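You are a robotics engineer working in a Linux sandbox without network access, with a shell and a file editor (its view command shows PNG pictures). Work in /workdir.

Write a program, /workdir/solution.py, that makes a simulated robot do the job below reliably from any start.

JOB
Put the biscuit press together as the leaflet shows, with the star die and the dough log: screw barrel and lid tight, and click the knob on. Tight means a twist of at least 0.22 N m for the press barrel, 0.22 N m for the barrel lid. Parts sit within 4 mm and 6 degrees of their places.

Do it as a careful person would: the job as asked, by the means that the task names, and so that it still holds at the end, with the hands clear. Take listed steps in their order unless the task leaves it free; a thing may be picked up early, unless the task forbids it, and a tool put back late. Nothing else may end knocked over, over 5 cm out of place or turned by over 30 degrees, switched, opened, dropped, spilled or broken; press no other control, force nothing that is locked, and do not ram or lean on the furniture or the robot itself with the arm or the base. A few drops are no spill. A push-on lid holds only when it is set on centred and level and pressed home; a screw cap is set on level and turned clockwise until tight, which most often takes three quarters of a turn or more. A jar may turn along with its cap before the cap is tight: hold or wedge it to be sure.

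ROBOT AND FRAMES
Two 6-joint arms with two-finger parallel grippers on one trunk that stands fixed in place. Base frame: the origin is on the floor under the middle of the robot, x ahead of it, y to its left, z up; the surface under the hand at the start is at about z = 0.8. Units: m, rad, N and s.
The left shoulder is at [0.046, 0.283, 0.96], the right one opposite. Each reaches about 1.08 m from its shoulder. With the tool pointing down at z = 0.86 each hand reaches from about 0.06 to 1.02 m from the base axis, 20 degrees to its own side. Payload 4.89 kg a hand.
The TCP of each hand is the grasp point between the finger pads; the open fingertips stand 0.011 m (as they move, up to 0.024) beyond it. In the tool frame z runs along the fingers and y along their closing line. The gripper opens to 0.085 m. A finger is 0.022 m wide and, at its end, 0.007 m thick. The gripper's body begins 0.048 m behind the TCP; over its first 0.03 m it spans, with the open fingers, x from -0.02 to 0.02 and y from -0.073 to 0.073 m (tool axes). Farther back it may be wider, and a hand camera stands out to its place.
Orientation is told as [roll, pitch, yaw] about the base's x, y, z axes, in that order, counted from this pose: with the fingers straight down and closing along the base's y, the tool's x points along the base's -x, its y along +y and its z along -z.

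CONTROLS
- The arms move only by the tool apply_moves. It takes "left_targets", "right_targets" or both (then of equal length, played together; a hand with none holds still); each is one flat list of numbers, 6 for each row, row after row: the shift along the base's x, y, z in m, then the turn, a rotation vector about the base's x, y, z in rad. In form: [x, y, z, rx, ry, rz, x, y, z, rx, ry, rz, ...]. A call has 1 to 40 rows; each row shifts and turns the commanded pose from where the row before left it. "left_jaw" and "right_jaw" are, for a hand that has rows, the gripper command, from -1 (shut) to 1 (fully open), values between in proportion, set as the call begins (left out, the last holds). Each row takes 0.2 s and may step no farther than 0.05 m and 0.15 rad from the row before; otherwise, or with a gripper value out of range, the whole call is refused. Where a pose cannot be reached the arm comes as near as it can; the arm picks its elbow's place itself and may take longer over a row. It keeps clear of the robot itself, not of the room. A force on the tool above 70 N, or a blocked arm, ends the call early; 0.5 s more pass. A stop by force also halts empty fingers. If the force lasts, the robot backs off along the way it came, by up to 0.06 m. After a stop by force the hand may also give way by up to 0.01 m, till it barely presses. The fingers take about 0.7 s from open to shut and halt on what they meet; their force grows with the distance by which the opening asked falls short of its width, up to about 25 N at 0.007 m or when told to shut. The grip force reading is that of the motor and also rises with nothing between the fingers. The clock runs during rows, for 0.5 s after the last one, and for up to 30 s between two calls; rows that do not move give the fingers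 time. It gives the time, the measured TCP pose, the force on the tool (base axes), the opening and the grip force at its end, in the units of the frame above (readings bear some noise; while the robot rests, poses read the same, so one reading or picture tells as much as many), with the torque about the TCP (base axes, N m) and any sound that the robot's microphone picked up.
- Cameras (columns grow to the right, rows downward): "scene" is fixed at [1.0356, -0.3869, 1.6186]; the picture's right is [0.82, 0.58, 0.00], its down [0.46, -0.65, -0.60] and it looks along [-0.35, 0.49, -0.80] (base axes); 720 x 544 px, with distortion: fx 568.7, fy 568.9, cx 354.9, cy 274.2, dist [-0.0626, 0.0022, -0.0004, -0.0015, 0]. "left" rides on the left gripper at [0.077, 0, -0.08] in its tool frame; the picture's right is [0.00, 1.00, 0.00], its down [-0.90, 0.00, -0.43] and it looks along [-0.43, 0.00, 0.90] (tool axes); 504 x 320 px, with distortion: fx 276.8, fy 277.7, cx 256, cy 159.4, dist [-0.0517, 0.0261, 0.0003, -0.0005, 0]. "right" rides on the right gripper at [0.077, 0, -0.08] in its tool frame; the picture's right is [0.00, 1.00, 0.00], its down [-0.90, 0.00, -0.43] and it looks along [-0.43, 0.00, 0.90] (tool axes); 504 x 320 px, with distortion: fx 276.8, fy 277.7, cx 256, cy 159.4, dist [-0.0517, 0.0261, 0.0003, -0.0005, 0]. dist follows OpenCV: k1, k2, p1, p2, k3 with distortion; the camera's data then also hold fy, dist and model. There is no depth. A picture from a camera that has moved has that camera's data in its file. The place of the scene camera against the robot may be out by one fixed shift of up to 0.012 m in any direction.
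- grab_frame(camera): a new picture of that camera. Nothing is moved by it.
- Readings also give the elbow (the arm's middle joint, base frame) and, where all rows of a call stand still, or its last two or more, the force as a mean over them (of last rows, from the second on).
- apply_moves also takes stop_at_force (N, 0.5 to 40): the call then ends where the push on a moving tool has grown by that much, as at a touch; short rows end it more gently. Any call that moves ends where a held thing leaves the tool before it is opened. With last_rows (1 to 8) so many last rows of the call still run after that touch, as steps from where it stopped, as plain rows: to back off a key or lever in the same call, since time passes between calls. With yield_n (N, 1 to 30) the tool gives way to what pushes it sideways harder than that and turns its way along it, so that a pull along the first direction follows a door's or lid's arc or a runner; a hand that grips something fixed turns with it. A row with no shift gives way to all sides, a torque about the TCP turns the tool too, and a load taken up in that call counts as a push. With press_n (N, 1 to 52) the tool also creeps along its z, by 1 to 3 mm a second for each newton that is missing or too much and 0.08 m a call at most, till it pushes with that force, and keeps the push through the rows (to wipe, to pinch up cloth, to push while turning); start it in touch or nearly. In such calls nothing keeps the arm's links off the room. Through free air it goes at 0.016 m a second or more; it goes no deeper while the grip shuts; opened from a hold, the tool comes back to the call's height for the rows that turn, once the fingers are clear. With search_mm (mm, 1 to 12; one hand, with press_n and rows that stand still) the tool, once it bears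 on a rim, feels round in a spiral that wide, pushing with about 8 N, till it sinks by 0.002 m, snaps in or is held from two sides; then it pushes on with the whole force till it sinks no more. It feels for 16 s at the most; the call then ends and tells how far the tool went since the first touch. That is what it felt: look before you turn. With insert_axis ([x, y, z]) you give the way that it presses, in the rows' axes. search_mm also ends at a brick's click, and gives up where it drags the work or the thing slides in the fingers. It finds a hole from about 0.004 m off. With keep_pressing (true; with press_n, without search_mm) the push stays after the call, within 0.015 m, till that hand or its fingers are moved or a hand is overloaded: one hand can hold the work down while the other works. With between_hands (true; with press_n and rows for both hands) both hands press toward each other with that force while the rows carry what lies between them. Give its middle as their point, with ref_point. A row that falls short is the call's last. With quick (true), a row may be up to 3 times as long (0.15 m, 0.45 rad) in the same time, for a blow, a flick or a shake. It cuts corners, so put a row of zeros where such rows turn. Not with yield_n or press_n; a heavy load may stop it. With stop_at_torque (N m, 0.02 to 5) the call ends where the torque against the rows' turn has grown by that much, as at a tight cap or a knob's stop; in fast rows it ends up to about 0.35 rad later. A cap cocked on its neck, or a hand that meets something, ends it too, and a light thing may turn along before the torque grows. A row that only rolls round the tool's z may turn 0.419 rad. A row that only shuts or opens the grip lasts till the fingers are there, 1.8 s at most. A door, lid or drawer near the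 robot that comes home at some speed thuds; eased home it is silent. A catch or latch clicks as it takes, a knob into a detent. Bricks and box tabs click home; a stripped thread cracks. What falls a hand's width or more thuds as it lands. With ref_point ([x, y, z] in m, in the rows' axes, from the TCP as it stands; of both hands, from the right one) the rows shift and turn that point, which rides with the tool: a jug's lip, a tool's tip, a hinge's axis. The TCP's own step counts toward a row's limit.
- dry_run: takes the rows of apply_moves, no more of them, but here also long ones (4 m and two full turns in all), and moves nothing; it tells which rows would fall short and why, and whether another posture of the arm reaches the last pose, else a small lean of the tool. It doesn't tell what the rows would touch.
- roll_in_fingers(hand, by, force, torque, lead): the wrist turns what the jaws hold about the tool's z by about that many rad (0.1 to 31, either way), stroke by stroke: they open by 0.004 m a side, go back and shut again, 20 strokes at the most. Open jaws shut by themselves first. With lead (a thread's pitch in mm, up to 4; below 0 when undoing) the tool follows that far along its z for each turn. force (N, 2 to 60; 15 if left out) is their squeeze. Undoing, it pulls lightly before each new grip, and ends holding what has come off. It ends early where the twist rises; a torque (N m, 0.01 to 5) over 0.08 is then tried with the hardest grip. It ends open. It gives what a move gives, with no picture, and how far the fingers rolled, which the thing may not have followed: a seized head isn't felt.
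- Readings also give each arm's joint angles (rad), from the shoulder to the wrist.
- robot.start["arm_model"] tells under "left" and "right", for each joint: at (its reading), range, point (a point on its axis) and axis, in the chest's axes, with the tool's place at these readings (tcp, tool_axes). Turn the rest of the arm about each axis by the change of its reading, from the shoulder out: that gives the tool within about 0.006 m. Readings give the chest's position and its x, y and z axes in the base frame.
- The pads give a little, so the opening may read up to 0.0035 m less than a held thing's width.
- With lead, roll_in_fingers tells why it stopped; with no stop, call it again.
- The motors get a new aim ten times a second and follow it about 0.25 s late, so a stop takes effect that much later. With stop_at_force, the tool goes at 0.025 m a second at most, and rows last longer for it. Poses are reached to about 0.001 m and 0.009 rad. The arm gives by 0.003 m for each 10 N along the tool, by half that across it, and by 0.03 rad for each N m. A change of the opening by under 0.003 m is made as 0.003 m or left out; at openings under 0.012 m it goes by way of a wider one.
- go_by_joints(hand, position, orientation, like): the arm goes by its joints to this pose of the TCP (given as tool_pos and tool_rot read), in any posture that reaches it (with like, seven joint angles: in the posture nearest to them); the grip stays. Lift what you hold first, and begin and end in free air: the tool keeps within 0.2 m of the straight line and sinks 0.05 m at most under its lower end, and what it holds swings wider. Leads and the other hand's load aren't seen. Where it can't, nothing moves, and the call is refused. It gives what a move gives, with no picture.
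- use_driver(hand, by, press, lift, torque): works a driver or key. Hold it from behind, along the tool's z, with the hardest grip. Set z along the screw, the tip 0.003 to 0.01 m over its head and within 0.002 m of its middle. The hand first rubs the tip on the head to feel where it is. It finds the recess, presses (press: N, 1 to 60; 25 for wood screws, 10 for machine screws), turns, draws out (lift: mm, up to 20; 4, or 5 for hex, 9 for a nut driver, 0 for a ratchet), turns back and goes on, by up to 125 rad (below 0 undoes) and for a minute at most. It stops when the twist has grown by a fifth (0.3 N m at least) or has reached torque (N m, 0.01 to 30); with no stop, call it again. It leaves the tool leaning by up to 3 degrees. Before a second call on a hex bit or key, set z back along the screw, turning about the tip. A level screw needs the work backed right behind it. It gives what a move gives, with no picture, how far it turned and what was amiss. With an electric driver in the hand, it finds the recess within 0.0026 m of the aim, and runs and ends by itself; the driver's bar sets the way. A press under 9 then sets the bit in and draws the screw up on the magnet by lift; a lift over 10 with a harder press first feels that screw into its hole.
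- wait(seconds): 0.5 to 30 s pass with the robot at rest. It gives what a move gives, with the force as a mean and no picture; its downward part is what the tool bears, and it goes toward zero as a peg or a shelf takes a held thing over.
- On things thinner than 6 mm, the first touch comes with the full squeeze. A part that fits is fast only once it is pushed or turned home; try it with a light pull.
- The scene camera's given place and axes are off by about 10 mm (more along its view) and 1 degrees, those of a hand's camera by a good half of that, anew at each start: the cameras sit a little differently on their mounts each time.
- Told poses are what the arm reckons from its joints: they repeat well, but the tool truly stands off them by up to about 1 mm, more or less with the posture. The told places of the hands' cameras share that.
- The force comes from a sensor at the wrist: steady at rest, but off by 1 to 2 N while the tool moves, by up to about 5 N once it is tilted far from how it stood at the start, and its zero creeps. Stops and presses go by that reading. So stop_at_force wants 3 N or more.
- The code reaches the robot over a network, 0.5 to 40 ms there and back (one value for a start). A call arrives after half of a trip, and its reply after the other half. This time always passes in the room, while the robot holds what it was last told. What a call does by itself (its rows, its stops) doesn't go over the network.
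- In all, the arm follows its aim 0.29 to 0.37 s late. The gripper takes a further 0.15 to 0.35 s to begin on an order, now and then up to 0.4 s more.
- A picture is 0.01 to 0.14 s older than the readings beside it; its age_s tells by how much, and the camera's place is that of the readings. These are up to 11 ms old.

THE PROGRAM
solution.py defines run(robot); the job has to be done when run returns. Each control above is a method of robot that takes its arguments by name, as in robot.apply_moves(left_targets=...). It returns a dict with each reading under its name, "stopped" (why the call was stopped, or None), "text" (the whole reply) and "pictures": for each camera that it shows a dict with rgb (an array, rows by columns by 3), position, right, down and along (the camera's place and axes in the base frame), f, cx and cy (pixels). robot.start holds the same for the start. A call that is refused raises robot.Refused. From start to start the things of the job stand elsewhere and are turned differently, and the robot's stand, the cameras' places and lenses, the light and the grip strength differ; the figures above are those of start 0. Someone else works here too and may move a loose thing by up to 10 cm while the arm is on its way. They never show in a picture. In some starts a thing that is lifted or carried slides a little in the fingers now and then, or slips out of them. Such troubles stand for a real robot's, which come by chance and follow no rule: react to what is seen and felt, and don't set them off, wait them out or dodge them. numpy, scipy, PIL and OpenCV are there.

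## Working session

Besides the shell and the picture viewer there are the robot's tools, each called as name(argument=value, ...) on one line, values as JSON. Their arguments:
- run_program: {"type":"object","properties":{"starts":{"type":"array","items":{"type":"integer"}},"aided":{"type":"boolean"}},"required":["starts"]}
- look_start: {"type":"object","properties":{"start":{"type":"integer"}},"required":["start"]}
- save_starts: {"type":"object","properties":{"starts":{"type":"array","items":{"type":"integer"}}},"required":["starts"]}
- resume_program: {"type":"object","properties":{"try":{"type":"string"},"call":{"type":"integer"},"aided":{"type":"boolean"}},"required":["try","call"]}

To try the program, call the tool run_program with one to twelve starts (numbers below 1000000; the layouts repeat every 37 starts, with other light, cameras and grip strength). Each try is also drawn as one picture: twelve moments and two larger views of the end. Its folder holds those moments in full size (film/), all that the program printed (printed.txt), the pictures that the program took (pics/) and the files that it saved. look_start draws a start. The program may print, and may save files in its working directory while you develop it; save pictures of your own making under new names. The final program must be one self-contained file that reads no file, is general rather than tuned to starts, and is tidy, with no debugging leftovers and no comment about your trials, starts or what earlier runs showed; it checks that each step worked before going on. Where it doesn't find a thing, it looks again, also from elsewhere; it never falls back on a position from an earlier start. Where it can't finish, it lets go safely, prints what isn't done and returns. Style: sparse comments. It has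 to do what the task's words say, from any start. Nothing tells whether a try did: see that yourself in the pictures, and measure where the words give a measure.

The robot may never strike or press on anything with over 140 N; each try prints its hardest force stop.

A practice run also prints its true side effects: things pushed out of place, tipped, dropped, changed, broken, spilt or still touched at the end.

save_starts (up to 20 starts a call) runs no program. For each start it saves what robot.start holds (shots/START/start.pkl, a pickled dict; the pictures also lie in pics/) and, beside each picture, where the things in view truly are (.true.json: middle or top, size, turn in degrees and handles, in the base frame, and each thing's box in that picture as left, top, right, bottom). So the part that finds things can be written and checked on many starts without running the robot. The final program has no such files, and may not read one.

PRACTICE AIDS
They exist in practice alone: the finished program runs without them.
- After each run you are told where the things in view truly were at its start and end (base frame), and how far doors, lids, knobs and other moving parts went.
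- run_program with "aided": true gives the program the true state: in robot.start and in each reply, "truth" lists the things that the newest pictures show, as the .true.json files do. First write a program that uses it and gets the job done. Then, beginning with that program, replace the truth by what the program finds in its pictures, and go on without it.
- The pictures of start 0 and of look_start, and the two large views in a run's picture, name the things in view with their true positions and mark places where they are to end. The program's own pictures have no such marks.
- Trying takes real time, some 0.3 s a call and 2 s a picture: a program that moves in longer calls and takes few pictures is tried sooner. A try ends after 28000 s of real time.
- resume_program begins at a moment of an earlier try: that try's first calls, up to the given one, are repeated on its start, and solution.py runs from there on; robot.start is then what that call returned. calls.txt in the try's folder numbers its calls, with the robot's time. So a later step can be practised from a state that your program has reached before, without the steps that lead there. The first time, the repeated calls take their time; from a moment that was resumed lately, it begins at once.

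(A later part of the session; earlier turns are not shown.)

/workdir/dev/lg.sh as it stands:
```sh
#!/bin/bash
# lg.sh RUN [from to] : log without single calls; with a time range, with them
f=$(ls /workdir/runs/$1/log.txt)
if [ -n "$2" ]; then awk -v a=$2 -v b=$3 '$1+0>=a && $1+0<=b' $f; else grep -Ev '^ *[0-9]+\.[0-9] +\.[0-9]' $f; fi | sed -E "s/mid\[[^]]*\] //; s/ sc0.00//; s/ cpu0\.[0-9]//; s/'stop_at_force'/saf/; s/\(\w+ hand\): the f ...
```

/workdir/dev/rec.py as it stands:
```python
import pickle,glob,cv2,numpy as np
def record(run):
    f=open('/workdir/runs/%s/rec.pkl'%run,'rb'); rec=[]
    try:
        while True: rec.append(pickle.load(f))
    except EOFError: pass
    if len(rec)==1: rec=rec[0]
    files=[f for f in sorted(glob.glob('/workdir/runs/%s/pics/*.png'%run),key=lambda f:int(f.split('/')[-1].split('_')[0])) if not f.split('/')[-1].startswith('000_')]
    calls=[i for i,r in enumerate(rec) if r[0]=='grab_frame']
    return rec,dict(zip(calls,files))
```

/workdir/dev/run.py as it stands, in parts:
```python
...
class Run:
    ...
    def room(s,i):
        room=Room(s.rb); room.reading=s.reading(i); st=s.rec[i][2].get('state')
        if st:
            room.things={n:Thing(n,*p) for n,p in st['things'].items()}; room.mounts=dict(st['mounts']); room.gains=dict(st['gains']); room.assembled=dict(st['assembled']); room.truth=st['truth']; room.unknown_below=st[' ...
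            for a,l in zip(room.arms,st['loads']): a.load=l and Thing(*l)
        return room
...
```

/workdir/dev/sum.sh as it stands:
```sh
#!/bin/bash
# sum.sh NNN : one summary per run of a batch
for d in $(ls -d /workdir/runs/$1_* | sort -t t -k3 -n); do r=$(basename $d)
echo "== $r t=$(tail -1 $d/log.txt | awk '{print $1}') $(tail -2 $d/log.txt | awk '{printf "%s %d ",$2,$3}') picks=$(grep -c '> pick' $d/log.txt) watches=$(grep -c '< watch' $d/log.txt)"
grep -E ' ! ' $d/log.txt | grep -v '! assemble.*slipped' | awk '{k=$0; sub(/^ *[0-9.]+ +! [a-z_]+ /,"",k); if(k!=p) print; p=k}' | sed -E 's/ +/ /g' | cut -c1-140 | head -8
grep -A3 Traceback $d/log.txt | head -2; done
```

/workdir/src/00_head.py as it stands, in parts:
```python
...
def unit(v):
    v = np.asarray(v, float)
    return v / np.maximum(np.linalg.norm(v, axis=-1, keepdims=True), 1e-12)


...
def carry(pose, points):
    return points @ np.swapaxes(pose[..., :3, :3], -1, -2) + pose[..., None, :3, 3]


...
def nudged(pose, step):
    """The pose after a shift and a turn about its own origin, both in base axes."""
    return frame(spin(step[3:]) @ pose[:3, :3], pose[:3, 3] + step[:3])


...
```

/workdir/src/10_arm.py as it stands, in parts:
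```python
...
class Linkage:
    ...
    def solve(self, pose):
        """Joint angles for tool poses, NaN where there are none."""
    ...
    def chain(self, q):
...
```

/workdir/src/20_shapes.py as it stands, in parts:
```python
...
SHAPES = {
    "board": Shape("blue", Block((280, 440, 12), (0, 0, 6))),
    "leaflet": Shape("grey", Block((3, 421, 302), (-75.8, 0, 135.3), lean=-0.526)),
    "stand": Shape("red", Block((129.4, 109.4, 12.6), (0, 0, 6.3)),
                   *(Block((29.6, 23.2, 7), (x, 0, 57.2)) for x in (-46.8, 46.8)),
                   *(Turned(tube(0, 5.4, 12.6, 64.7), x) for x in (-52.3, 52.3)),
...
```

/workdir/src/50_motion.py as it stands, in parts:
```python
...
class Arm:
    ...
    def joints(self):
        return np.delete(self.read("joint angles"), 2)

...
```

run_program(starts=[1,3,4,5,6,7,8,9,10,11,12,13], aided=true)

```text
start 1: the program ran to its end; ended at 1935 s after 630 calls; force stops 0; side effects: none; picture: runs/026_start1/film.png
truly, at the start (base frame, m): biscuit press stand middle [0.791, 0.025, 0.849], turned 88.0 degrees; star die middle [0.809, -0.156, 0.818], turned 88.0 degrees; chilled dough log middle [0.888, -0.189, 0.837], turned -119.0 degrees; press piston middle [0.755, 0.239, 0.849], turned 131.0 degrees; stop collar middle [0.716, -0.083, 0.82], turned 87.0 degrees; press barrel middle [0.75, 0.161, 0.856], turned 88.0 degrees; barrel lid middle [0.869, 0.132, 0.82], turned 88.0 degrees; press knob middle [0.939, 0.087, 0.826], turned 84.0 degrees; dough ball middle [0.678, 0.393, 0.817]; dough block middle [0.575, 0.309, 0.811]; dough ball middle [0.753, 0.305, 0.82]; dough ball middle [0.747, 0.383, 0.82]; dough ball middle [0.579, 0.453, 0.819]; dough ball middle [0.645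, 0.485, 0.819]; dough ball middle [0.722, 0.465, 0.819]; rough dough lump middle [0.48, 0.375, 0.814]
truly, at the end (base frame, m): biscuit press stand middle [0.791, 0.025, 0.849], turned 87.0 degrees; press piston middle [0.79, 0.025, 0.983], turned -160.0 degrees; stop collar middle [0.791, 0.025, 0.976], turned 91.0 degrees; press barrel middle [0.791, 0.025, 0.918], turned 110.0 degrees; barrel lid middle [0.791, 0.025, 0.959], turned 59.0 degrees; press knob middle [0.79, 0.025, 1.024], turned -45.0 degrees; scale tare key middle [0.484, -0.44, 0.865], slid to -0.0 (shut 0.0, open 0.002); scale power key middle [0.484, -0.491, 0.865], slid to -0.0 (shut 0.0, open 0.002); dough ball middle [0.497, 0.459, 0.819]; dough ball middle [0.485, 0.53, 0.818]
truly, parts that move: scale tare key slides from 0 (shut) to 2 (open) mm: -0 at the start, -0 to -0 on the way, -0 at the end; scale power key slides from 0 (shut) to 2 (open) mm: -0 at the start, -0 to -0 on the way, -0 at the end
Looking again: the knob has slipped out of the fingers
Looking again: the knob did not click
The press is put together.

start 3: the program ran to its end; ended at 1479 s after 449 calls; force stops 0; side effects: none; picture: runs/026_start3/film.png
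truly, at the start (base frame, m): biscuit press stand middle [0.76, 0.07, 0.849], turned 90.0 degrees; star die middle [0.92, -0.096, 0.818], turned -120.0 degrees; chilled dough log middle [0.784, -0.116, 0.837], turned 135.0 degrees; press piston middle [0.835, 0.315, 0.842], turned 78.0 degrees; stop collar middle [0.915, 0.014, 0.82], turned -180.0 degrees; press barrel middle [0.782, 0.213, 0.842], turned 46.0 degrees; barrel lid middle [0.873, 0.192, 0.82], turned 93.0 degrees; press knob middle [0.943, 0.312, 0.814], turned -114.0 degrees; dough ball middle [0.753, 0.355, 0.82]; dough block middle [0.574, 0.359, 0.811]; dough ball middle [0.678, 0.443, 0.817]; dough ball middle [0.747, 0.433, 0.82]; dough ball middle [0.722, 0.515, 0.819]; dough ball middle [0.579, 0.503, 0.819]; dough block middle [0.479, 0.342, 0.811]; dough ball middle [0.645, 0.535, 0.819]
truly, at the end (base frame, m): biscuit press stand middle [0.761, 0.07, 0.849], turned 86.0 degrees; press piston middle [0.761, 0.07, 0.983], turned -28.0 degrees; stop collar middle [0.761, 0.071, 0.976], turned -172.0 degrees; press barrel middle [0.761, 0.07, 0.918], turned 67.0 degrees; barrel lid middle [0.761, 0.07, 0.959], turned 90.0 degrees; press knob middle [0.761, 0.07, 1.024], turned -160.0 degrees; scale power key middle [0.484, -0.441, 0.865], slid to -0.0 (shut 0.0, open 0.002); scale tare key middle [0.484, -0.39, 0.865], slid to -0.0 (shut 0.0, open 0.002); rough dough lump middle [0.48, 0.425, 0.814]; dough ball middle [0.497, 0.509, 0.819]
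truly, parts that move: scale tare key slides from 0 (shut) to 2 (open) mm: -0 at the start, -0 to -0 on the way, -0 at the end; scale power key slides from 0 (shut) to 2 (open) mm: -0 at the start, -0 to -0 on the way, -0 at the end
The press is put together.

start 4: the program ran to its end; ended at 1499 s after 462 calls; force stops 0; side effects: none; picture: runs/026_start4/film.png
truly, at the start (base frame, m): biscuit press stand middle [0.684, -0.023, 0.849], turned -152.0 degrees; star die middle [0.833, -0.049, 0.817], turned 9.0 degrees; chilled dough log middle [0.745, -0.212, 0.837], turned 12.0 degrees; press piston middle [0.736, 0.108, 0.849], turned 61.0 degrees; stop collar middle [0.685, -0.2, 0.82], turned 148.0 degrees; press barrel middle [0.604, 0.154, 0.842], turned -12.0 degrees; barrel lid middle [0.765, 0.229, 0.808], turned -77.0 degrees; press knob middle [0.856, 0.073, 0.814], turned -56.0 degrees; dough block middle [0.475, 0.259, 0.811]; press leaflet middle [0.427, -0.043, 0.933], turned 92.0 degrees; dough ball middle [0.653, 0.255, 0.82]; dough block middle [0.379, 0.242, 0.811]; dough ball middle [0.578, 0.343, 0.817]; flower die middle [0.605, -0.21, 0.818], turned 90.0 degrees; dough ball middle [0.647, 0.333, 0.82]; weighing scale middle [0.512, -0.45, 0.858], turned -90.0 degrees
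truly, at the end (base frame, m): biscuit press stand middle [0.684, -0.023, 0.849], turned -154.0 degrees; press piston middle [0.685, -0.023, 0.983], turned 39.0 degrees; stop collar middle [0.685, -0.023, 0.976], turned 148.0 degrees; press barrel middle [0.684, -0.023, 0.918], turned 16.0 degrees; barrel lid middle [0.684, -0.023, 0.959], turned -32.0 degrees; press knob middle [0.685, -0.023, 1.024], turned -85.0 degrees; scale tare key middle [0.384, -0.49, 0.865], slid to -0.0 (shut 0.0, open 0.002); scale power key middle [0.384, -0.541, 0.865], slid to -0.0 (shut 0.0, open 0.002); weighing scale middle [0.512, -0.45, 0.858], turned -90.0 degrees; dough ball middle [0.397, 0.409, 0.819]; dough ball middle [0.456, 0.467, 0.818]; dough ball middle [0.479, 0.403, 0.819]; rough dough lump middle [0.38, 0.325, 0.814]
truly, parts that move: scale tare key slides from 0 (shut) to 2 (open) mm: -0 at the start, -0 to -0 on the way, -0 at the end; scale power key slides from 0 (shut) to 2 (open) mm: -0 at the start, -0 to -0 on the way, -0 at the end
The press is put together.

start 5: the program ran to its end; ended at 1741 s after 537 calls; force stops 0; side effects: none; picture: runs/026_start5/film.png
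truly, at the start (base frame, m): biscuit press stand middle [0.66, -0.08, 0.849], turned 90.0 degrees; star die middle [0.709, -0.275, 0.818], turned -75.0 degrees; chilled dough log middle [0.645, -0.19, 0.837], turned 90.0 degrees; press piston middle [0.746, 0.181, 0.837], turned -162.0 degrees; stop collar middle [0.813, -0.13, 0.82], turned -148.0 degrees; press barrel middle [0.666, 0.12, 0.842], turned -37.0 degrees; barrel lid middle [0.735, 0.03, 0.82], turned 90.0 degrees; press knob middle [0.838, 0.169, 0.814], turned -98.0 degrees; press leaflet middle [0.433, -0.093, 0.933], turned 92.0 degrees; dough block middle [0.475, 0.209, 0.811]; dough ball middle [0.653, 0.205, 0.82]; flower die middle [0.605, -0.26, 0.818], turned 90.0 degrees; dough ball middle [0.578, 0.293, 0.817]; dough ball middle [0.647, 0.283, 0.82]; dough block middle [0.379, 0.192, 0.811]; weighing scale middle [0.512, -0.5, 0.858], turned -90.0 degrees
truly, at the end (base frame, m): biscuit press stand middle [0.66, -0.08, 0.849], turned 89.0 degrees; press piston middle [0.66, -0.08, 0.983], turned 180.0 degrees; stop collar middle [0.66, -0.079, 0.976], turned -139.0 degrees; press barrel middle [0.66, -0.08, 0.918], turned -34.0 degrees; barrel lid middle [0.66, -0.08, 0.959], turned 81.0 degrees; press knob middle [0.66, -0.08, 1.024], turned -174.0 degrees; scale tare key middle [0.384, -0.54, 0.865], slid to -0.0 (shut 0.0, open 0.002); scale power key middle [0.384, -0.591, 0.865], slid to -0.0 (shut 0.0, open 0.002); weighing scale middle [0.512, -0.5, 0.858], turned -90.0 degrees; dough ball middle [0.385, 0.43, 0.818]; dough ball middle [0.381, 0.512, 0.818]; dough ball middle [0.456, 0.417, 0.818]; dough ball middle [0.397, 0.359, 0.819]; dough ball middle [0.463, 0.504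, 0.819]
truly, parts that move: scale tare key slides from 0 (shut) to 2 (open) mm: -0 at the start, -0 to -0 on the way, -0 at the end; scale power key slides from 0 (shut) to 2 (open) mm: -0 at the start, -0 to -0 on the way, -0 at the end
Looking again: the right arm was stopped on its way: stopped in row 29 (right hand): the arm was blocked (upper arm on something outside); the commanded pose is now the measured one
The press is put together.

start 6: the program ran to its end; ended at 1498 s after 380 calls; force stops 0; side effects: none; picture: runs/026_start6/film.png
truly, at the start (base frame, m): biscuit press stand middle [0.76, 0.07, 0.849], turned 90.0 degrees; star die middle [0.789, -0.121, 0.818], turned 33.0 degrees; chilled dough log middle [0.678, -0.039, 0.837], turned -64.0 degrees; press piston middle [0.783, 0.314, 0.842], turned -8.0 degrees; stop collar middle [0.766, -0.024, 0.82], turned -66.0 degrees; press barrel middle [0.677, 0.252, 0.842], turned 96.0 degrees; barrel lid middle [0.865, 0.126, 0.82], turned -21.0 degrees; press knob middle [0.967, -0.031, 0.814], turned 139.0 degrees; dough ball middle [0.678, 0.443, 0.817]; dough ball middle [0.747, 0.433, 0.82]; dough block middle [0.575, 0.359, 0.811]; dough ball middle [0.753, 0.355, 0.82]; dough ball middle [0.579, 0.503, 0.819]; dough ball middle [0.645, 0.535, 0.819]; dough ball middle [0.722, 0.515, 0.819]; press leaflet middle [0.525, 0.06, 0.933], turned 90.0 degrees
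truly, at the end (base frame, m): biscuit press stand middle [0.76, 0.07, 0.849], turned 90.0 degrees; star die middle [0.788, 0.033, 0.832], turned 78.0 degrees; chilled dough log middle [0.678, -0.039, 0.837], turned -64.0 degrees; press piston middle [0.783, 0.314, 0.842], turned -8.0 degrees; stop collar middle [0.766, -0.024, 0.82], turned -66.0 degrees; press barrel middle [0.671, 0.251, 0.841], turned 153.0 degrees; barrel lid middle [0.865, 0.126, 0.82], turned -21.0 degrees; press knob middle [0.967, -0.031, 0.814], turned 139.0 degrees; scale power key middle [0.484, -0.441, 0.865], slid to -0.0 (shut 0.0, open 0.002); scale tare key middle [0.484, -0.39, 0.865], slid to -0.0 (shut 0.0, open 0.002); rough dough lump middle [0.48, 0.425, 0.814]; dough ball middle [0.497, 0.509, 0.819]
truly, parts that move: scale tare key slides from 0 (shut) to 2 (open) mm: -0 at the start, -0 to -0 on the way, -0 at the end; scale power key slides from 0 (shut) to 2 (open) mm: -0 at the start, -0 to -0 on the way, -0 at the end
Looking again: the die has slipped out of the fingers
Looking again: the die is not to be seen
Looking again: the die is not to be seen
Looking again: the die is not to be seen
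Looking again: the die is not to be seen
Not done: die, barrel, log, piston, lid, collar, knob

start 7: the program ran to its end; ended at 1453 s after 459 calls; force stops 0; side effects: none; picture: runs/026_start7/film.png
truly, at the start (base frame, m): biscuit press stand middle [0.645, -0.037, 0.849], turned 106.0 degrees; star die middle [0.715, -0.269, 0.818], turned -145.0 degrees; chilled dough log middle [0.771, -0.135, 0.837], turned 92.0 degrees; press piston middle [0.768, 0.164, 0.842], turned -12.0 degrees; stop collar middle [0.808, -0.295, 0.82], turned 90.0 degrees; press barrel middle [0.58, 0.111, 0.842], turned 3.0 degrees; barrel lid middle [0.777, 0.02, 0.82], turned 157.0 degrees; press knob middle [0.864, -0.104, 0.814], turned 58.0 degrees; flower die middle [0.605, -0.26, 0.818], turned 90.0 degrees; press leaflet middle [0.433, -0.093, 0.933], turned 92.0 degrees; weighing scale middle [0.512, -0.5, 0.858], turned -90.0 degrees; dough block middle [0.475, 0.209, 0.811]; dough ball middle [0.653, 0.205, 0.82]; dough ball middle [0.578, 0.293, 0.817]; dough ball middle [0.647, 0.283, 0.82]; dough block middle [0.379, 0.192, 0.811]
truly, at the end (base frame, m): biscuit press stand middle [0.645, -0.037, 0.849], turned 106.0 degrees; press piston middle [0.645, -0.037, 0.983], turned 47.0 degrees; stop collar middle [0.645, -0.037, 0.976], turned 127.0 degrees; press barrel middle [0.645, -0.037, 0.918], turned 16.0 degrees; barrel lid middle [0.645, -0.037, 0.959], turned 152.0 degrees; press knob middle [0.645, -0.037, 1.024], turned 63.0 degrees; scale tare key middle [0.384, -0.54, 0.865], slid to -0.0 (shut 0.0, open 0.002); scale power key middle [0.384, -0.591, 0.865], slid to -0.0 (shut 0.0, open 0.002); weighing scale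 middle [0.512, -0.5, 0.858], turned -90.0 degrees; dough ball middle [0.385, 0.43, 0.818]; dough ball middle [0.381, 0.512, 0.818]; dough ball middle [0.456, 0.417, 0.818]; dough ball middle [0.397, 0.359, 0.819]; dough ball middle [0.463, 0.504, 0.819]
truly, parts that move: scale tare key slides from 0 (shut) to 2 (open) mm: -0 at the start, -0 to -0 on the way, -0 at the end; scale power key slides from 0 (shut) to 2 (open) mm: -0 at the start, -0 to -0 on the way, -0 at the end
The press is put together.

start 8: the program ran to its end; ended at 1858 s after 578 calls; force stops 0; side effects: none; picture: runs/026_start8/film.png
truly, at the start (base frame, m): biscuit press stand middle [0.715, -0.078, 0.849], turned 91.0 degrees; star die middle [0.83, -0.293, 0.818], turned 95.0 degrees; chilled dough log middle [0.624, -0.101, 0.837], turned 97.0 degrees; press piston middle [0.735, 0.204, 0.813], turned 175.0 degrees; stop collar middle [0.85, -0.14, 0.82], turned -7.0 degrees; press barrel middle [0.63, 0.104, 0.842], turned -71.0 degrees; barrel lid middle [0.735, 0.063, 0.82], turned 31.0 degrees; press knob middle [0.904, 0.157, 0.814], turned 117.0 degrees; flower die middle [0.664, -0.259, 0.818], turned 91.0 degrees; weighing scale middle [0.562, -0.5, 0.858], turned -90.0 degrees; press leaflet middle [0.475, -0.09, 0.933], turned 90.0 degrees; ribbon die middle [0.808, -0.191, 0.818], turned 91.0 degrees; dough block middle [0.525, 0.209, 0.811]; small blue board middle [0.745, -0.077, 0.806], turned 91.0 degrees; dough block middle [0.429, 0.192, 0.811]; dough ball middle [0.628, 0.293, 0.817]
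truly, at the end (base frame, m): biscuit press stand middle [0.713, -0.079, 0.849], turned 83.0 degrees; press piston middle [0.712, -0.079, 0.983], turned -89.0 degrees; stop collar middle [0.712, -0.078, 0.976], turned 0.0 degrees; press barrel middle [0.713, -0.079, 0.918], turned -112.0 degrees; barrel lid middle [0.713, -0.079, 0.959], turned 20.0 degrees; press knob middle [0.712, -0.079, 1.024], turned 72.0 degrees; scale tare key middle [0.434, -0.54, 0.865], slid to -0.0 (shut 0.0, open 0.002); scale power key middle [0.434, -0.591, 0.865], slid to -0.0 (shut 0.0, open 0.002); dough ball middle [0.447, 0.359, 0.819]; weighing scale middle [0.562, -0.5, 0.858], turned -90.0 degrees; dough ball middle [0.506, 0.417, 0.818]
truly, parts that move: scale tare key slides from 0 (shut) to 2 (open) mm: -0 at the start, -0 to -0 on the way, -0 at the end; scale power key slides from 0 (shut) to 2 (open) mm: -0 at the start, -0 to -0 on the way, -0 at the end
Looking again: the log has slipped out of the fingers
The press is put together.

start 9: the program did not end by itself; ended at 167 s after 47 calls; force stops 0; side effects: none; picture: runs/026_start9/film.png
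truly, at the start (base frame, m): biscuit press stand middle [0.71, 0.07, 0.849], turned 90.0 degrees; star die middle [0.876, -0.112, 0.818], turned 64.0 degrees; chilled dough log middle [0.63, -0.039, 0.837], turned 7.0 degrees; press piston middle [0.635, 0.282, 0.849], turned 5.0 degrees; stop collar middle [0.878, -0.035, 0.82], turned 7.0 degrees; press barrel middle [0.649, 0.193, 0.842], turned -78.0 degrees; barrel lid middle [0.782, 0.224, 0.82], turned -166.0 degrees; press knob middle [0.879, 0.146, 0.826], turned 157.0 degrees; flower die middle [0.655, -0.11, 0.818], turned 90.0 degrees; weighing scale middle [0.562, -0.35, 0.858], turned -90.0 degrees; press leaflet middle [0.475, 0.06, 0.933], turned 89.0 degrees; dough block middle [0.525, 0.359, 0.811]; scale tare key middle [0.434, -0.39, 0.865], slid to -0.0 (shut 0.0, open 0.002); dough block middle [0.43, 0.342, 0.811]; ribbon die middle [0.8, -0.045, 0.818], turned 90.0 degrees; dough ball middle [0.703, 0.355, 0.82]
truly, at the end (base frame, m): biscuit press stand middle [0.71, 0.07, 0.849], turned 90.0 degrees; star die middle [0.876, -0.112, 0.818], turned 64.0 degrees; chilled dough log middle [0.63, -0.039, 0.837], turned 7.0 degrees; press piston middle [0.635, 0.282, 0.849], turned 5.0 degrees; stop collar middle [0.878, -0.035, 0.82], turned 7.0 degrees; press barrel middle [0.649, 0.193, 0.842], turned -78.0 degrees; barrel lid middle [0.782, 0.224, 0.82], turned -166.0 degrees; press knob middle [0.879, 0.146, 0.826], turned 157.0 degrees; scale power key middle [0.434, -0.441, 0.865], slid to -0.0 (shut 0.0, open 0.002); scale tare key middle [0.434, -0.39, 0.865], slid to -0.0 (shut 0.0, open 0.002); rough dough lump middle [0.43, 0.425, 0.814]
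truly, parts that move: scale tare key slides from 0 (shut) to 2 (open) mm: -0 at the start, -0 to -0 on the way, -0 at the end; scale power key slides from 0 (shut) to 2 (open) mm: -0 at the start, -0 to -0 on the way, -0 at the end

start 10: the program did not end by itself; ended at 146 s after 47 calls; force stops 0; side effects: none; picture: runs/026_start10/film.png
truly, at the start (base frame, m): biscuit press stand middle [0.697, 0.057, 0.849], turned 1.0 degrees; star die middle [0.825, 0.03, 0.818], turned -179.0 degrees; chilled dough log middle [0.622, -0.044, 0.837], turned -72.0 degrees; press piston middle [0.803, 0.345, 0.837], turned -6.0 degrees; stop collar middle [0.823, -0.144, 0.82], turned -158.0 degrees; press barrel middle [0.671, 0.31, 0.835], turned 86.0 degrees; barrel lid middle [0.81, 0.128, 0.82], turned 178.0 degrees; press knob middle [0.891, 0.151, 0.814], turned -15.0 degrees; weighing scale middle [0.562, -0.35, 0.858], turned -90.0 degrees; scale tare key middle [0.434, -0.39, 0.865], slid to -0.0 (shut 0.0, open 0.002); scale power key middle [0.434, -0.441, 0.865], slid to -0.0 (shut 0.0, open 0.002); press leaflet middle [0.475, 0.06, 0.933], turned 90.0 degrees; flower die middle [0.655, -0.11, 0.818], turned 90.0 degrees; dough block middle [0.525, 0.359, 0.811]; dough block middle [0.43, 0.342, 0.811]; rough dough lump middle [0.43, 0.425, 0.814]
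truly, at the end (base frame, m): biscuit press stand middle [0.697, 0.057, 0.849], turned 1.0 degrees; star die middle [0.825, 0.03, 0.818], turned -179.0 degrees; chilled dough log middle [0.622, -0.044, 0.837], turned -72.0 degrees; press piston middle [0.803, 0.345, 0.837], turned -6.0 degrees; stop collar middle [0.823, -0.144, 0.82], turned -158.0 degrees; press barrel middle [0.671, 0.31, 0.835], turned 86.0 degrees; barrel lid middle [0.81, 0.128, 0.82], turned 178.0 degrees; press knob middle [0.891, 0.151, 0.814], turned -15.0 degrees; scale power key middle [0.434, -0.441, 0.865], slid to -0.0 (shut 0.0, open 0.002); scale tare key middle [0.434, -0.39, 0.865], slid to -0.0 (shut 0.0, open 0.002); rough dough lump middle [0.43, 0.425, 0.814]; dough ball middle [0.447, 0.509, 0.819]; dough ball middle [0.435, 0.58, 0.818]
truly, parts that move: scale tare key slides from 0 (shut) to 2 (open) mm: -0 at the start, -0 to -0 on the way, -0 at the end; scale power key slides from 0 (shut) to 2 (open) mm: -0 at the start, -0 to -0 on the way, -0 at the end

start 11: the program ran to its end; ended at 1758 s after 555 calls; force stops 0; side effects: none; picture: runs/026_start11/film.png
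truly, at the start (base frame, m): biscuit press stand middle [0.69, 0.018, 0.849], turned -80.0 degrees; star die middle [0.685, -0.16, 0.818], turned 90.0 degrees; chilled dough log middle [0.818, -0.143, 0.837], turned -107.0 degrees; press piston middle [0.711, 0.27, 0.837], turned -159.0 degrees; stop collar middle [0.566, -0.047, 0.82], turned -18.0 degrees; press barrel middle [0.613, 0.176, 0.842], turned 75.0 degrees; barrel lid middle [0.694, 0.139, 0.82], turned -78.0 degrees; press knob middle [0.852, -0.022, 0.814], turned -145.0 degrees; dough ball middle [0.653, 0.305, 0.82]; dough ball middle [0.647, 0.383, 0.82]; dough ball middle [0.578, 0.393, 0.817]; flower die middle [0.605, -0.16, 0.818], turned 90.0 degrees; dough ball middle [0.622, 0.465, 0.819]; white thread middle [0.736, 0.408, 0.801]; dough block middle [0.475, 0.309, 0.811]; dough ball middle [0.545, 0.485, 0.819]
truly, at the end (base frame, m): biscuit press stand middle [0.691, 0.018, 0.849], turned -84.0 degrees; press piston middle [0.691, 0.018, 0.983], turned -154.0 degrees; stop collar middle [0.691, 0.018, 0.976], turned -5.0 degrees; press barrel middle [0.691, 0.018, 0.918], turned 37.0 degrees; barrel lid middle [0.691, 0.018, 0.959], turned -99.0 degrees; press knob middle [0.691, 0.018, 1.024], turned -122.0 degrees; scale tare key middle [0.384, -0.44, 0.865], slid to -0.0 (shut 0.0, open 0.002); scale power key middle [0.384, -0.491, 0.865], slid to -0.0 (shut 0.0, open 0.002); dough ball middle [0.397, 0.459, 0.819]; weighing scale middle [0.512, -0.4, 0.858], turned -90.0 degrees; rough dough lump middle [0.38, 0.375, 0.814]; dough ball middle [0.456, 0.517, 0.818]; dough ball middle [0.479, 0.453, 0.819]
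truly, parts that move: scale tare key slides from 0 (shut) to 2 (open) mm: -0 at the start, -0 to -0 on the way, -0 at the end; scale power key slides from 0 (shut) to 2 (open) mm: -0 at the start, -0 to -0 on the way, -0 at the end
Looking again: the right arm was stopped on its way: stopped in row 8 (right hand): the held thing left the tool; the commanded pose is now the measured one
The press is put together.

start 12: the program did not end by itself; ended at 159 s after 45 calls; force stops 0; side effects: none; picture: runs/026_start12/film.png
truly, at the start (base frame, m): biscuit press stand middle [0.783, 0.114, 0.849], turned 7.0 degrees; star die middle [0.916, -0.084, 0.818], turned -11.0 degrees; chilled dough log middle [0.821, -0.064, 0.837], turned 170.0 degrees; press piston middle [0.865, 0.375, 0.837], turned 100.0 degrees; stop collar middle [0.694, 0.014, 0.82], turned 45.0 degrees; press barrel middle [0.724, 0.33, 0.836], turned 1.0 degrees; barrel lid middle [0.835, 0.23, 0.82], turned 90.0 degrees; press knob middle [0.948, 0.315, 0.814], turned 175.0 degrees; press leaflet middle [0.525, 0.11, 0.933], turned 90.0 degrees; scale tare key middle [0.484, -0.34, 0.865], slid to -0.0 (shut 0.0, open 0.002); weighing scale middle [0.612, -0.3, 0.858], turned -90.0 degrees; dough block middle [0.479, 0.392, 0.811]; scale power key middle [0.484, -0.391, 0.865], slid to -0.0 (shut 0.0, open 0.002); dough block middle [0.574, 0.409, 0.811]; rough dough lump middle [0.48, 0.475, 0.814]; flower die middle [0.705, -0.06, 0.818], turned 90.0 degrees
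truly, at the end (base frame, m): biscuit press stand middle [0.783, 0.114, 0.849], turned 7.0 degrees; star die middle [0.916, -0.084, 0.818], turned -11.0 degrees; chilled dough log middle [0.821, -0.064, 0.837], turned 170.0 degrees; press piston middle [0.865, 0.375, 0.837], turned 100.0 degrees; stop collar middle [0.694, 0.014, 0.82], turned 45.0 degrees; press barrel middle [0.724, 0.33, 0.836], turned 1.0 degrees; barrel lid middle [0.835, 0.23, 0.82], turned 90.0 degrees; press knob middle [0.948, 0.315, 0.814], turned 175.0 degrees; scale power key middle [0.484, -0.391, 0.865], slid to -0.0 (shut 0.0, open 0.002); scale tare key middle [0.484, -0.34, 0.865], slid to -0.0 (shut 0.0, open 0.002); rough dough lump middle [0.48, 0.475, 0.814]
truly, parts that move: scale tare key slides from 0 (shut) to 2 (open) mm: -0 at the start, -0 to -0 on the way, -0 at the end; scale power key slides from 0 (shut) to 2 (open) mm: -0 at the start, -0 to -0 on the way, -0 at the end

start 13: the program ran to its end; ended at 256 s after 70 calls; force stops 0; side effects: bp die is still touched; picture: runs/026_start13/film.png
truly, at the start (base frame, m): biscuit press stand middle [0.71, 0.12, 0.849], turned 90.0 degrees; star die middle [0.789, -0.11, 0.814], turned 78.0 degrees; chilled dough log middle [0.808, 0.077, 0.837], turned 37.0 degrees; press piston middle [0.66, 0.335, 0.849], turned -23.0 degrees; stop collar middle [0.878, -0.001, 0.82], turned -125.0 degrees; press barrel middle [0.737, 0.242, 0.842], turned -65.0 degrees; barrel lid middle [0.821, 0.266, 0.82], turned -102.0 degrees; press knob middle [0.871, 0.383, 0.814], turned -85.0 degrees; weighing scale middle [0.562, -0.3, 0.858], turned -90.0 degrees; scale tare key middle [0.434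, -0.34, 0.865], slid to -0.0 (shut 0.0, open 0.002); flower die middle [0.655, -0.06, 0.818], turned 90.0 degrees; dough ball middle [0.703, 0.405, 0.82]; scale power key middle [0.434, -0.391, 0.865], slid to -0.0 (shut 0.0, open 0.002); press leaflet middle [0.475, 0.11, 0.933], turned 90.0 degrees; dough block middle [0.524, 0.409, 0.811]; dough ball middle [0.628, 0.493, 0.817]
truly, at the end (base frame, m): biscuit press stand middle [0.71, 0.12, 0.849], turned 90.0 degrees; star die middle [0.709, 0.12, 0.907], turned -160.0 degrees; chilled dough log middle [0.808, 0.077, 0.837], turned 37.0 degrees; press piston middle [0.66, 0.335, 0.849], turned -23.0 degrees; stop collar middle [0.878, -0.001, 0.82], turned -125.0 degrees; press barrel middle [0.727, 0.237, 0.842], turned -135.0 degrees; barrel lid middle [0.821, 0.266, 0.82], turned -102.0 degrees; press knob middle [0.871, 0.383, 0.814], turned -85.0 degrees; small blue board middle [0.74, 0.12, 0.806], turned 90.0 degrees; ribbon die middle [0.8, 0.005, 0.818], turned 90.0 degrees; flower die middle [0.655, -0.06, 0.818], turned 90.0 degrees; press leaflet middle [0.475, 0.11, 0.933], turned 90.0 degrees; dough ball middle [0.703, 0.405, 0.82]; dough block middle [0.524, 0.409, 0.811]; white thread middle [0.786, 0.508, 0.801]; dough ball middle [0.628, 0.493, 0.817]
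truly, parts that move: scale tare key slides from 0 (shut) to 2 (open) mm: -0 at the start, -0 to -0 on the way, -0 at the end; scale power key slides from 0 (shut) to 2 (open) mm: -0 at the start, -0 to -0 on the way, -0 at the end
Looking again: the left arm finds no way to its resting place
Looking again: the left arm finds no way to its resting place
Looking again: the left arm finds no way to its resting place
Looking again: the left arm finds no way to its resting place
Looking again: the left arm finds no way to its resting place
The hands may not be clear: the left arm finds no way to its resting place
Not done: die, barrel, log, piston, lid, collar, knob
```

```bash
cd /workdir; dev/sum.sh 026
```

```text
== 026_start1 t=1934.7 cpu 235 maxrss 532  picks=9 watches=9
1234.5 ! insert the knob has slipped out of the fingers
1684.8 ! press_knob the knob did not click
== 026_start3 t=1478.9 cpu 158 maxrss 509  picks=8 watches=9
== 026_start4 t=1499.0 cpu 179 maxrss 510  picks=8 watches=9
== 026_start5 t=1741.3 cpu 243 maxrss 533  picks=10 watches=9
 230.1 ! pick the die is no longer where it was
1246.3 ! pick the right arm was stopped on its way: stopped in row 29 (right hand): the arm was blocked (upper arm on something outside); th
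== 026_start6 t=1498.5 cpu 207 maxrss 758  picks=1 watches=0
 256.4 ! insert the die has slipped out of the fingers
 550.8 ! locate the die is not to be seen
== 026_start7 t=1453.1 cpu 204 maxrss 541  picks=8 watches=9
== 026_start8 t=1858.1 cpu 304 maxrss 512  picks=11 watches=11
 647.0 ! insert the log has slipped out of the fingers
== 026_start9 t=166.9 .46 0 .47 0  picks=0 watches=0
== 026_start10 t=146.3 .46 0 .47 0  picks=0 watches=0
== 026_start11 t=1758.1 cpu 229 maxrss 523  picks=9 watches=11
 631.1 ! insert the right arm was stopped on its way: stopped in row 8 (right hand): the held thing left the tool; the commanded pose is now
== 026_start12 t=158.8 .44 0 .45 0  picks=0 watches=0
== 026_start13 t=254.9 cpu 71 maxrss 501  picks=1 watches=0
 254.9 ! insert the left arm finds no way to its resting place
```

```bash
cd /workdir
dev/lg.sh 026_start5 1215 1247 | cut -c1-130 | tail -12; echo; dev/lg.sh 026_start13 225 256 | cut -c1-130 | head -12;  echo; dev/lg.sh 026_start8 636 650 | cut -c1-170; echo; dev/lg.sh 026_start11 620 632 | cut -c1-170
```

```text
1217.3 .367 r 26 [359.9 -460.0 1239.7] F [-0.3 0.6 0.5] g 85.2 
1217.3 < plan_move cost2.91 right tilt0 open40 lean0 hold[0.0 0.0 29.2] cpu14.9
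1217.3 > pick collar
1246.3 .368 r 29 {'right_jaw': -0.071} [885.2 -111.5 908.0] F [-0.9 0.2 0.5] g 39.1 ['the right upper arm leant on something, up t
1246.3 ! pick the right arm was stopped on its way: stopped in row 29 (right hand): the arm was blocked (upper arm on something ou
1246.3 ! assemble the right arm was stopped on its way: stopped in row 29 (right hand): the arm was blocked (upper arm on somethin

 225.0 .54 r 26 {'right_jaw': 0.459} [788.1 -164.4 882.5] F [-0.6 -0.5 1.5] g 61.9 
 225.0 .55 pic right
 227.2 .56 r 4 {'right_jaw': 0.459} [788.1 -115.3 877.0] F [-0.8 -0.6 0.8] g 62.6 
 227.2 .57 pic right
 227.2 = pick die tilt25.0 sc0.57 ERR[-0.7 -0.1 -1.6] ttilt24 agree0.47 
 228.8 .58 r 2 [788.3 -115.2 863.9] F [-0.7 -0.3 1.5] g 62.6 
 230.9 .59 r 4 {saf: 6} [788.5 -115.3 837.2] F [-0.6 -0.5 1.9] g 61.9 
 232.4 .60 r 3 {saf: 6} [788.6 -115.2 834.7] F [-0.7 -0.8 1.5] g 61.9 
 232.4 .61 pic right
 232.4 = pick die tilt24.8 sc0.57 ERR[-0.7 -0.1 -1.7] ttilt24 agree0.44 
 235.2 .62 r 2 {'right_jaw': -1.0} [788.7 -115.3 834.8] F [-0.7 -0.7 1.8] g 45.2 
 237.3 .63 r 6 [788.0 -114.7 876.3] F [-0.8 -0.4 -0.4] g 45.2 

 638.7 .193 r 22 [743.5 -133.0 1047.0] F [0.2 1.9 3.0] g 85.2 
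 638.7 .194 pic right
 642.3 .195 r 11 [659.1 -170.8 1057.4] F [0.5 1.5 1.9] g 85.2 
 642.3 .196 pic right
 642.3 .197 pic left
 647.0 .198 r 16 [360.1 -460.0 1239.7] F [-0.6 0.3 0.2] g 85.2 
 647.0 .199 pic left
 647.0 ! insert the log has slipped out of the fingers
 647.0 ! assemble the log has slipped out of the fingers

 620.7 .191 r 3 {saf: 6} [817.6 -143.6 869.8] F [-0.2 -0.4 0.2] g 55.2 
 620.7 .192 pic right
 620.7 = pick log tilt0.0 sc0.66 ERR[-0.9 -0.8 0.4] ttilt0 agree0.54 
 622.8 .193 r 2 {'right_jaw': -0.016} [817.5 -143.7 869.9] F [-0.1 -0.5 0.3] g 42.0 
 624.3 .194 r 1 {'right_jaw': -0.134} [817.5 -143.7 870.0] F [-0.2 -0.7 0.4] g 37.5 
 627.9 .196 r 5 [817.1 -143.7 908.2] F [-0.5 -0.7 -1.2] g 37.2 
 627.9 .197 pic right
 627.9 < pick 
 627.9 > insert 
 631.1 .198 r 12 [689.9 18.2 1084.2] F [0.1 -0.1 -1.4] g 37.2 ['stopped in row 8 (right hand): the held thing left the tool; the commanded pose is now the']
 631.1 .199 pic right
 631.1 ! insert the right arm was stopped on its way: stopped in row 8 (right hand): the held thing left the tool; the commanded pose is now the measured one
 631.1 ! assemble the right arm was stopped on its way: stopped in row 8 (right hand): the held thing left the tool; the commanded pose is now the measured one
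 631.1 > set_down 
```

```bash
cd /workdir/dev; python3 - <<'E'
from rec import *
rec,F=record('026_start5'); q=rec[368][2]
print([l for l in q['text'].split('\n') if 'upper' in l]); print(q['right_joint angles'],q['right_elbow'],q['right_tool_rot'],q['right_tool_pos'])
for n,rng in ('026_start8',range(183,200)),('026_start11',range(193,200)):
    rec,F=record(n)
    for i in rng:
        k,a,q=rec[i]; h='left' if n.endswith('8') else 'right'
        if k!='grab_frame': print(i,k[:5],q['time'],q.get(h+'_finger_gap'),q.get(h+'_gripper_force'),q[h+'_tool_pos'],[ (x['centre'],x.get('tilt')) for x in q.get('truth') or [] if 'log' in x['name']],'L' if q['stopped'] else '')
E
./lg.sh 026_start13 237 256 | cut -c1-130 | head -9; ./lg.sh 026_start1 1180 1235 | cut -c1-170 | tail -8;  ./lg.sh 026_start1 1640 1690 | cut -c1-130 | tail -16
```

```text
['the right upper arm leant on something, up to 70 N', 'stopped in row 29 (right hand): the arm was blocked (upper arm on something outside); the commanded pose is now the measured one']
[0.206, 1.093, 0.0, 0.494, 1.593, 1.573, -0.072] [0.4281, -0.3362, 1.155] [-0.004, -0.007, 0.277] [0.8852, -0.1115, 0.908]
183 apply 621.4 0.0548 0.1 [0.6236, -0.1007, 0.8691] [([0.624, -0.101, 0.837], 0)] 
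185 apply 623.3 0.042 0.0 [0.6236, -0.1007, 0.8689] [([0.624, -0.101, 0.837], 0)] 
186 apply 624.7 0.0372 1.0 [0.6236, -0.1007, 0.8691] [([0.624, -0.101, 0.837], 0)] 
187 wait 626.4 0.0372 0.3 [0.6236, -0.1007, 0.8691] [([0.624, -0.101, 0.837], 0)] 
188 apply 628.3 0.0368 0.0 [0.6233, -0.1009, 0.9079] [([0.621, -0.107, 0.837], 0)] L
191 apply 633.0 0.0368 0.1 [0.7121, -0.0789, 1.0329] [([0.621, -0.107, 0.837], 0)] 
193 apply 638.7 0.0368 0.1 [0.7123, -0.0787, 1.033] [([0.621, -0.107, 0.837], 0)] 
195 apply 642.3 0.0368 0.0 [0.7121, -0.0789, 1.0329] [([0.621, -0.107, 0.837], 0)] 
198 apply 647.0 0.0368 0.1 [0.7121, -0.0789, 1.0329] [([0.621, -0.107, 0.837], 0)] 
193 apply 622.8 0.042 0.0 [0.8175, -0.1437, 0.8699] [([0.818, -0.143, 0.837], 0)] 
194 apply 624.3 0.0375 0.7 [0.8175, -0.1437, 0.87] [([0.818, -0.143, 0.837], 0)] 
195 wait 626.0 0.0372 0.6 [0.8175, -0.1437, 0.87] [([0.818, -0.143, 0.837], 0)] 
196 apply 627.9 0.0372 1.1 [0.8171, -0.1437, 0.9082] [([0.817, -0.144, 0.875], 0)] 
198 apply 631.1 0.0372 0.3 [0.6899, 0.0182, 1.0842] [([0.691, 0.018, 1.048], 1)] L
 237.3 .63 r 6 [788.0 -114.7 876.3] F [-0.8 -0.4 -0.4] g 45.2 
 237.3 < pick 
 237.3 > insert 
 243.2 .64 r 23 [706.3 117.5 927.4] F [0.2 -0.5 -0.3] g 45.2 
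 243.2 .65 pic right
 249.8 .66 l 25 [758.0 160.2 952.3] F [2.8 -0.2 0.3] g 85.3 
 249.8 .67 pic left
 254.9 .68 l 18 [755.6 176.8 936.3] F [4.1 -0.5 0.4] g 85.3 ['the left upper arm leant on something, up to 4 N']
 254.9 .69 pic left
1227.5 = pick knob tilt0.0 sc0.62 ERR[-0.4 -1.0 0.6] ttilt0 agree0.54 
1230.1 .394 l 2 {'left_jaw': -1.0} [932.3 88.0 847.9] F [-0.1 0.5 -0.4] g 37.4 
1232.2 .395 l 6 [931.5 87.9 888.8] F [-0.5 0.1 -0.5] g 37.4 
1232.2 < pick 
1232.2 > insert 
1234.5 .396 l 13 [848.3 42.9 1039.5] F [0.2 0.3 -0.3] g 0.0 ['heard: thud', 'stopped in row 6 (left hand): the held thing left the tool; the commanded pose is now the ']
1234.5 ! insert the knob has slipped out of the fingers
1234.5 ! assemble the knob has slipped out of the fingers
1667.5 .535 r 3 [777.4 16.5 1062.6] F [-3.1 -0.3 10.2] g 0.0 
1669.0 .536 r 3 [777.5 16.6 1062.0] F [-4.2 -0.7 12.1] g 0.0 
1670.4 .537 r 3 [777.2 17.0 1061.1] F [-5.3 -0.9 13.4] g 0.0 
1671.9 .538 r 3 [777.3 16.7 1060.5] F [-5.7 -1.4 14.7] g 0.0 
1673.3 .539 r 3 [777.1 16.6 1060.1] F [-5.7 -1.6 16.8] g 0.0 
1674.8 .540 r 3 [776.9 16.6 1060.0] F [-5.7 -1.6 19.3] g 0.0 
1676.2 .541 r 3 [776.8 16.3 1059.8] F [-5.5 -2.0 22.7] g 0.0 
1677.6 .542 r 3 [776.7 16.3 1059.7] F [-5.7 -1.9 24.5] g 0.0 
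1679.1 .543 r 3 [776.6 16.2 1059.7] F [-5.9 -1.9 26.2] g 0.0 
1680.5 .544 r 3 [776.5 16.1 1059.6] F [-5.8 -1.8 29.4] g 0.0 
1681.9 .545 r 3 [776.7 16.3 1059.6] F [-8.0 -2.9 31.3] g 0.0 
1683.4 .546 r 3 [776.5 16.4 1059.3] F [-7.1 -2.2 34.1] g 0.0 
1684.8 .547 r 3 [779.1 17.8 1074.2] F [-1.5 0.4 -0.9] g 0.0 
1684.8 ! press_knob the knob did not click
1686.0 .548 l 2 [793.6 41.4 997.0] F [-1.3 -1.4 0.5] g 9.7 
1687.8 .549 l 2 {'left_jaw': 0.082} [793.5 41.4 996.9] F [-1.5 -1.5 0.4] g 45.7 
```

```bash
cd /workdir/dev; cat > t7.py <<'E'
from run import *
import os
rows=[]
for d in sorted(glob.glob('/workdir/runs/02[06]_*')):
    n=os.path.basename(d); R=Run(n); room=R.room(0); prev=R.rec[0][2]
    for i,(k,a,q) in enumerate(R.rec):
        if k!='apply_moves': continue
        st=q['state']['things'].get('leaflet')
        lean=[l for l in q['text'].split('\n') if 'leant' in l or 'blocked' in l]
        if lean: print(n,i,lean[0])
        if st:
            edge=carry(st[0],np.concatenate([p.samples[:,0] for p in SHAPES['leaflet'].pieces])); edge=edge[edge[:,2]>1.0]
            for arm in room.arms:
                t=a.get(arm.name+'_targets')
                if not t: continue
                room.reading=prev; p=arm.pose; P=[]
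                for r in np.reshape(t,(-1,6)): p=nudged(p,r); P.append(p)
                Q=arm.linkage.solve(np.array(P)); room.reading=q; Q=np.r_[Q,[arm.joints]] if not q['stopped'] else arm.joints[None]
                Q=Q[~np.isnan(Q).any(1)]
                _,el,wr,off,_=arm.linkage.chain(Q); b=arm.linkage.base
                for part,(A,B,O) in enumerate(((b+0*el,el,off),(el,wr,0*off))):
                    ax=unit(B-A); inw=-unit(off); dn=np.cross(ax,inw); dn*=-np.sign(dn[:,2:])
                    rel=edge[None]-(A+O)[:,None]; u,v,w=(np.einsum('npk,nk->np',rel,e) for e in (ax,inw,dn))
                    L=np.linalg.norm((B-A)[0]); dist=np.sqrt(v**2+w**2+np.maximum(np.maximum(-u,u-L),0)**2)
                    j=np.unravel_index(dist.argmin(),dist.shape); rows.append((part,dist[j],u[j],v[j],w[j],bool(lean),n,i))
        prev=q
for part in 0,1:
    print('part',part,'dist along inward below')
    rr=sorted([r for r in rows if r[0]==part],key=lambda r:r[1]); seen=set()
    for r in rr[:400]:
        key=(r[6],round(r[3]*50),round(r[4]*100),r[5])
        if key not in seen and (len(seen)<12 or r[5]): seen.add(key); print(np.round(np.array(r[1:5])*1000),*r[5:])
E
python3 t7.py; ./lg.sh 026_start1 1655 1668 | cut -c1-110 | tail -7; ./lg.sh 026_start1 1690 1940 | grep -E 'stands|click|snap|press_knob' | cut -c1-150
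```

```text
020_start14 176 the left upper arm leant on something, up to 4 N
020_start14 501 the left upper arm leant on something, up to 7 N
020_start14 503 the left upper arm leant on something, up to 5 N
020_start14 518 the right upper arm leant on something, up to 24 N
026_start1 210 the left upper arm leant on something, up to 5 N
026_start11 184 the right upper arm leant on something, up to 24 N
026_start11 186 the right upper arm leant on something, up to 21 N
026_start11 479 the right upper arm leant on something, up to 19 N
026_start11 481 the right upper arm leant on something, up to 17 N
026_start11 486 the right upper arm leant on something, up to 50 N
026_start11 488 the right upper arm leant on something, up to 46 N
026_start13 68 the left upper arm leant on something, up to 4 N
026_start3 66 the left upper arm leant on something, up to 24 N
026_start3 379 the left upper arm leant on something, up to 10 N
026_start4 56 the right upper arm leant on something, up to 19 N
026_start4 58 the right upper arm leant on something, up to 30 N
026_start4 59 the right upper arm leant on something, up to 47 N
026_start4 60 the right upper arm leant on something, up to 48 N
026_start4 61 the right upper arm leant on something, up to 53 N
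026_start4 63 the right upper arm leant on something, up to 56 N
026_start4 64 the right upper arm leant on something, up to 56 N
026_start4 65 the right upper arm leant on something, up to 22 N
026_start4 399 the left upper arm leant on something, up to 5 N
026_start4 400 the left upper arm leant on something, up to 7 N
026_start4 402 the left upper arm leant on something, up to 7 N
026_start4 403 the left upper arm leant on something, up to 6 N
026_start5 368 the right upper arm leant on something, up to 70 N
026_start5 369 the right upper arm leant on something, up to 24 N
026_start5 421 the right upper arm leant on something, up to 45 N
026_start5 423 the right upper arm leant on something, up to 38 N
026_start8 418 the right forearm leant on something, up to 4 N
part 0 dist along inward below
[ 62. 376.   8.  62.] True 026_start4 63
[ 63. 377.   7.  63.] True 026_start11 486
[ 65. 364.   9.  64.] True 026_start5 421
[ 68. 353. -25.  63.] True 026_start11 184
[ 69. 375.   9.  68.] True 026_start4 58
[ 70. 366.   6.  69.] True 026_start5 368
[ 71. 375.   7.  71.] True 026_start11 479
[ 73. 329. -47.  56.] False 026_start11 384
[ 74. 360.  -3.  74.] True 026_start13 68
[ 77. 367.  -0.  77.] False 020_start2 67
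[ 78. 361.   8.  77.] False 026_start11 123
[ 78. 369.  -0.  78.] False 026_start13 66
[ 81. 364. -34.  73.] True 026_start4 400
[ 84. 364. -34.  77.] True 026_start4 403
[ 85. 403. -49.  70.] True 026_start3 66
[ 86. 427. -37.  78.] True 020_start14 176
[ 86. 409. -32.  80.] True 026_start3 379
[ 86. 416. -70.  51.] True 020_start14 501
[ 88. 367.  16.  87.] True 026_start11 488
[ 89. 354.   4.  89.] True 026_start5 369
[ 94. 422. -77.  54.] True 020_start14 518
[ 98. 346. -26.  95.] True 026_start11 186
[ 99. 418. -86.  49.] True 026_start1 210
[102. 367.  13. 101.] True 026_start4 65
part 1 dist along inward below
[67. 70. -6. 67.] False 026_start3 339
[ 74.  54. -32.  67.] False 020_start31 497
[78. 15. -3. 77.] False 020_start2 361
[ 82.  57. -32.  75.] False 020_start31 597
[85. 17. -3. 85.] False 020_start2 359
[ 87.   8. -18.  85.] False 026_start11 368
[ 88.  81. -77.  42.] False 020_start14 186
[ 89. 250. -24.  85.] False 020_start14 420
[89. 76. -4. 89.] False 026_start3 341
[ 90.  80. -78.  46.] False 020_start14 184
[ 91. 424. -31.  80.] False 026_start1 247
[ 91. 176. -18.  90.] False 026_start1 348
[ 93.  82. -77.  51.] True 020_start14 176
[106. -34. -46.  90.] True 026_start5 368
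[107. -32. -52.  87.] True 026_start5 421
[110. -22. -71.  81.] True 026_start4 63
[113. -23. -70.  86.] True 026_start4 58
[114. 285. -29. 110.] True 026_start4 65
[114. 104. -17. 113.] True 026_start8 418
[115. -23. -71.  88.] True 026_start4 56
[119.  10. -74.  93.] True 026_start11 481
[127. -24. -56. 112.] True 026_start5 369
[128.  -4. -51. 118.] True 026_start5 423
[140. -14. -97. 100.] True 026_start13 68
[ 141.  -14. -115.   80.] True 026_start11 486
1658.9 .529 r 12 {saf: 3} [778.2 17.6 1065.5] F [-1.3 0.9 0.5] g 0.0 ['stopped in row 7 
1660.3 .530 r 3 [778.1 17.6 1064.9] F [-1.3 0.9 2.4] g 0.0 
1661.8 .531 r 3 [777.9 17.5 1064.4] F [-1.0 0.7 4.9] g 0.0 
1663.2 .532 r 3 [777.7 17.2 1064.0] F [-1.4 0.6 5.9] g 0.0 
1664.7 .533 r 3 [777.5 16.9 1063.5] F [-1.7 0.3 7.4] g 0.0 
1666.1 .534 r 3 [777.6 16.8 1063.1] F [-2.4 -0.1 8.5] g 0.0 
1667.5 .535 r 3 [777.4 16.5 1062.6] F [-3.1 -0.3 10.2] g 0.0 
1690.1 ! click the knob did not click
1690.1 ! assemble the knob did not click
1846.7 > click 
1870.8 > press_knob 
1897.4 .618 r 3 [778.1 16.6 1061.4] F [-4.4 -1.4 17.5] g 0.0 ['heard: snap']
1910.5 > stands_on_press knob
1926.4 = stands_on_press knob tilt1.7 ERR[-0.1 -1.0 1.2] ttilt0 agree0.58 rel[-0.5 -0.2 197.6]
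1926.4 = stands_on_press knob tilt1.7 ERR[-0.1 -1.0 1.2] ttilt0 agree0.58 rel[-0.5 -0.2 197.6]
1926.4 = stands_on_press knob tilt1.7 ERR[-0.1 -1.0 1.2] ttilt0 agree0.58 rel[-0.5 -0.2 197.6]
1926.4 < stands_on_press True None | stand tilt0.0 sc0.40 ERR[-0.6 -0.8 -0.5] ttilt0 yaw87.4 cpu2.2
```

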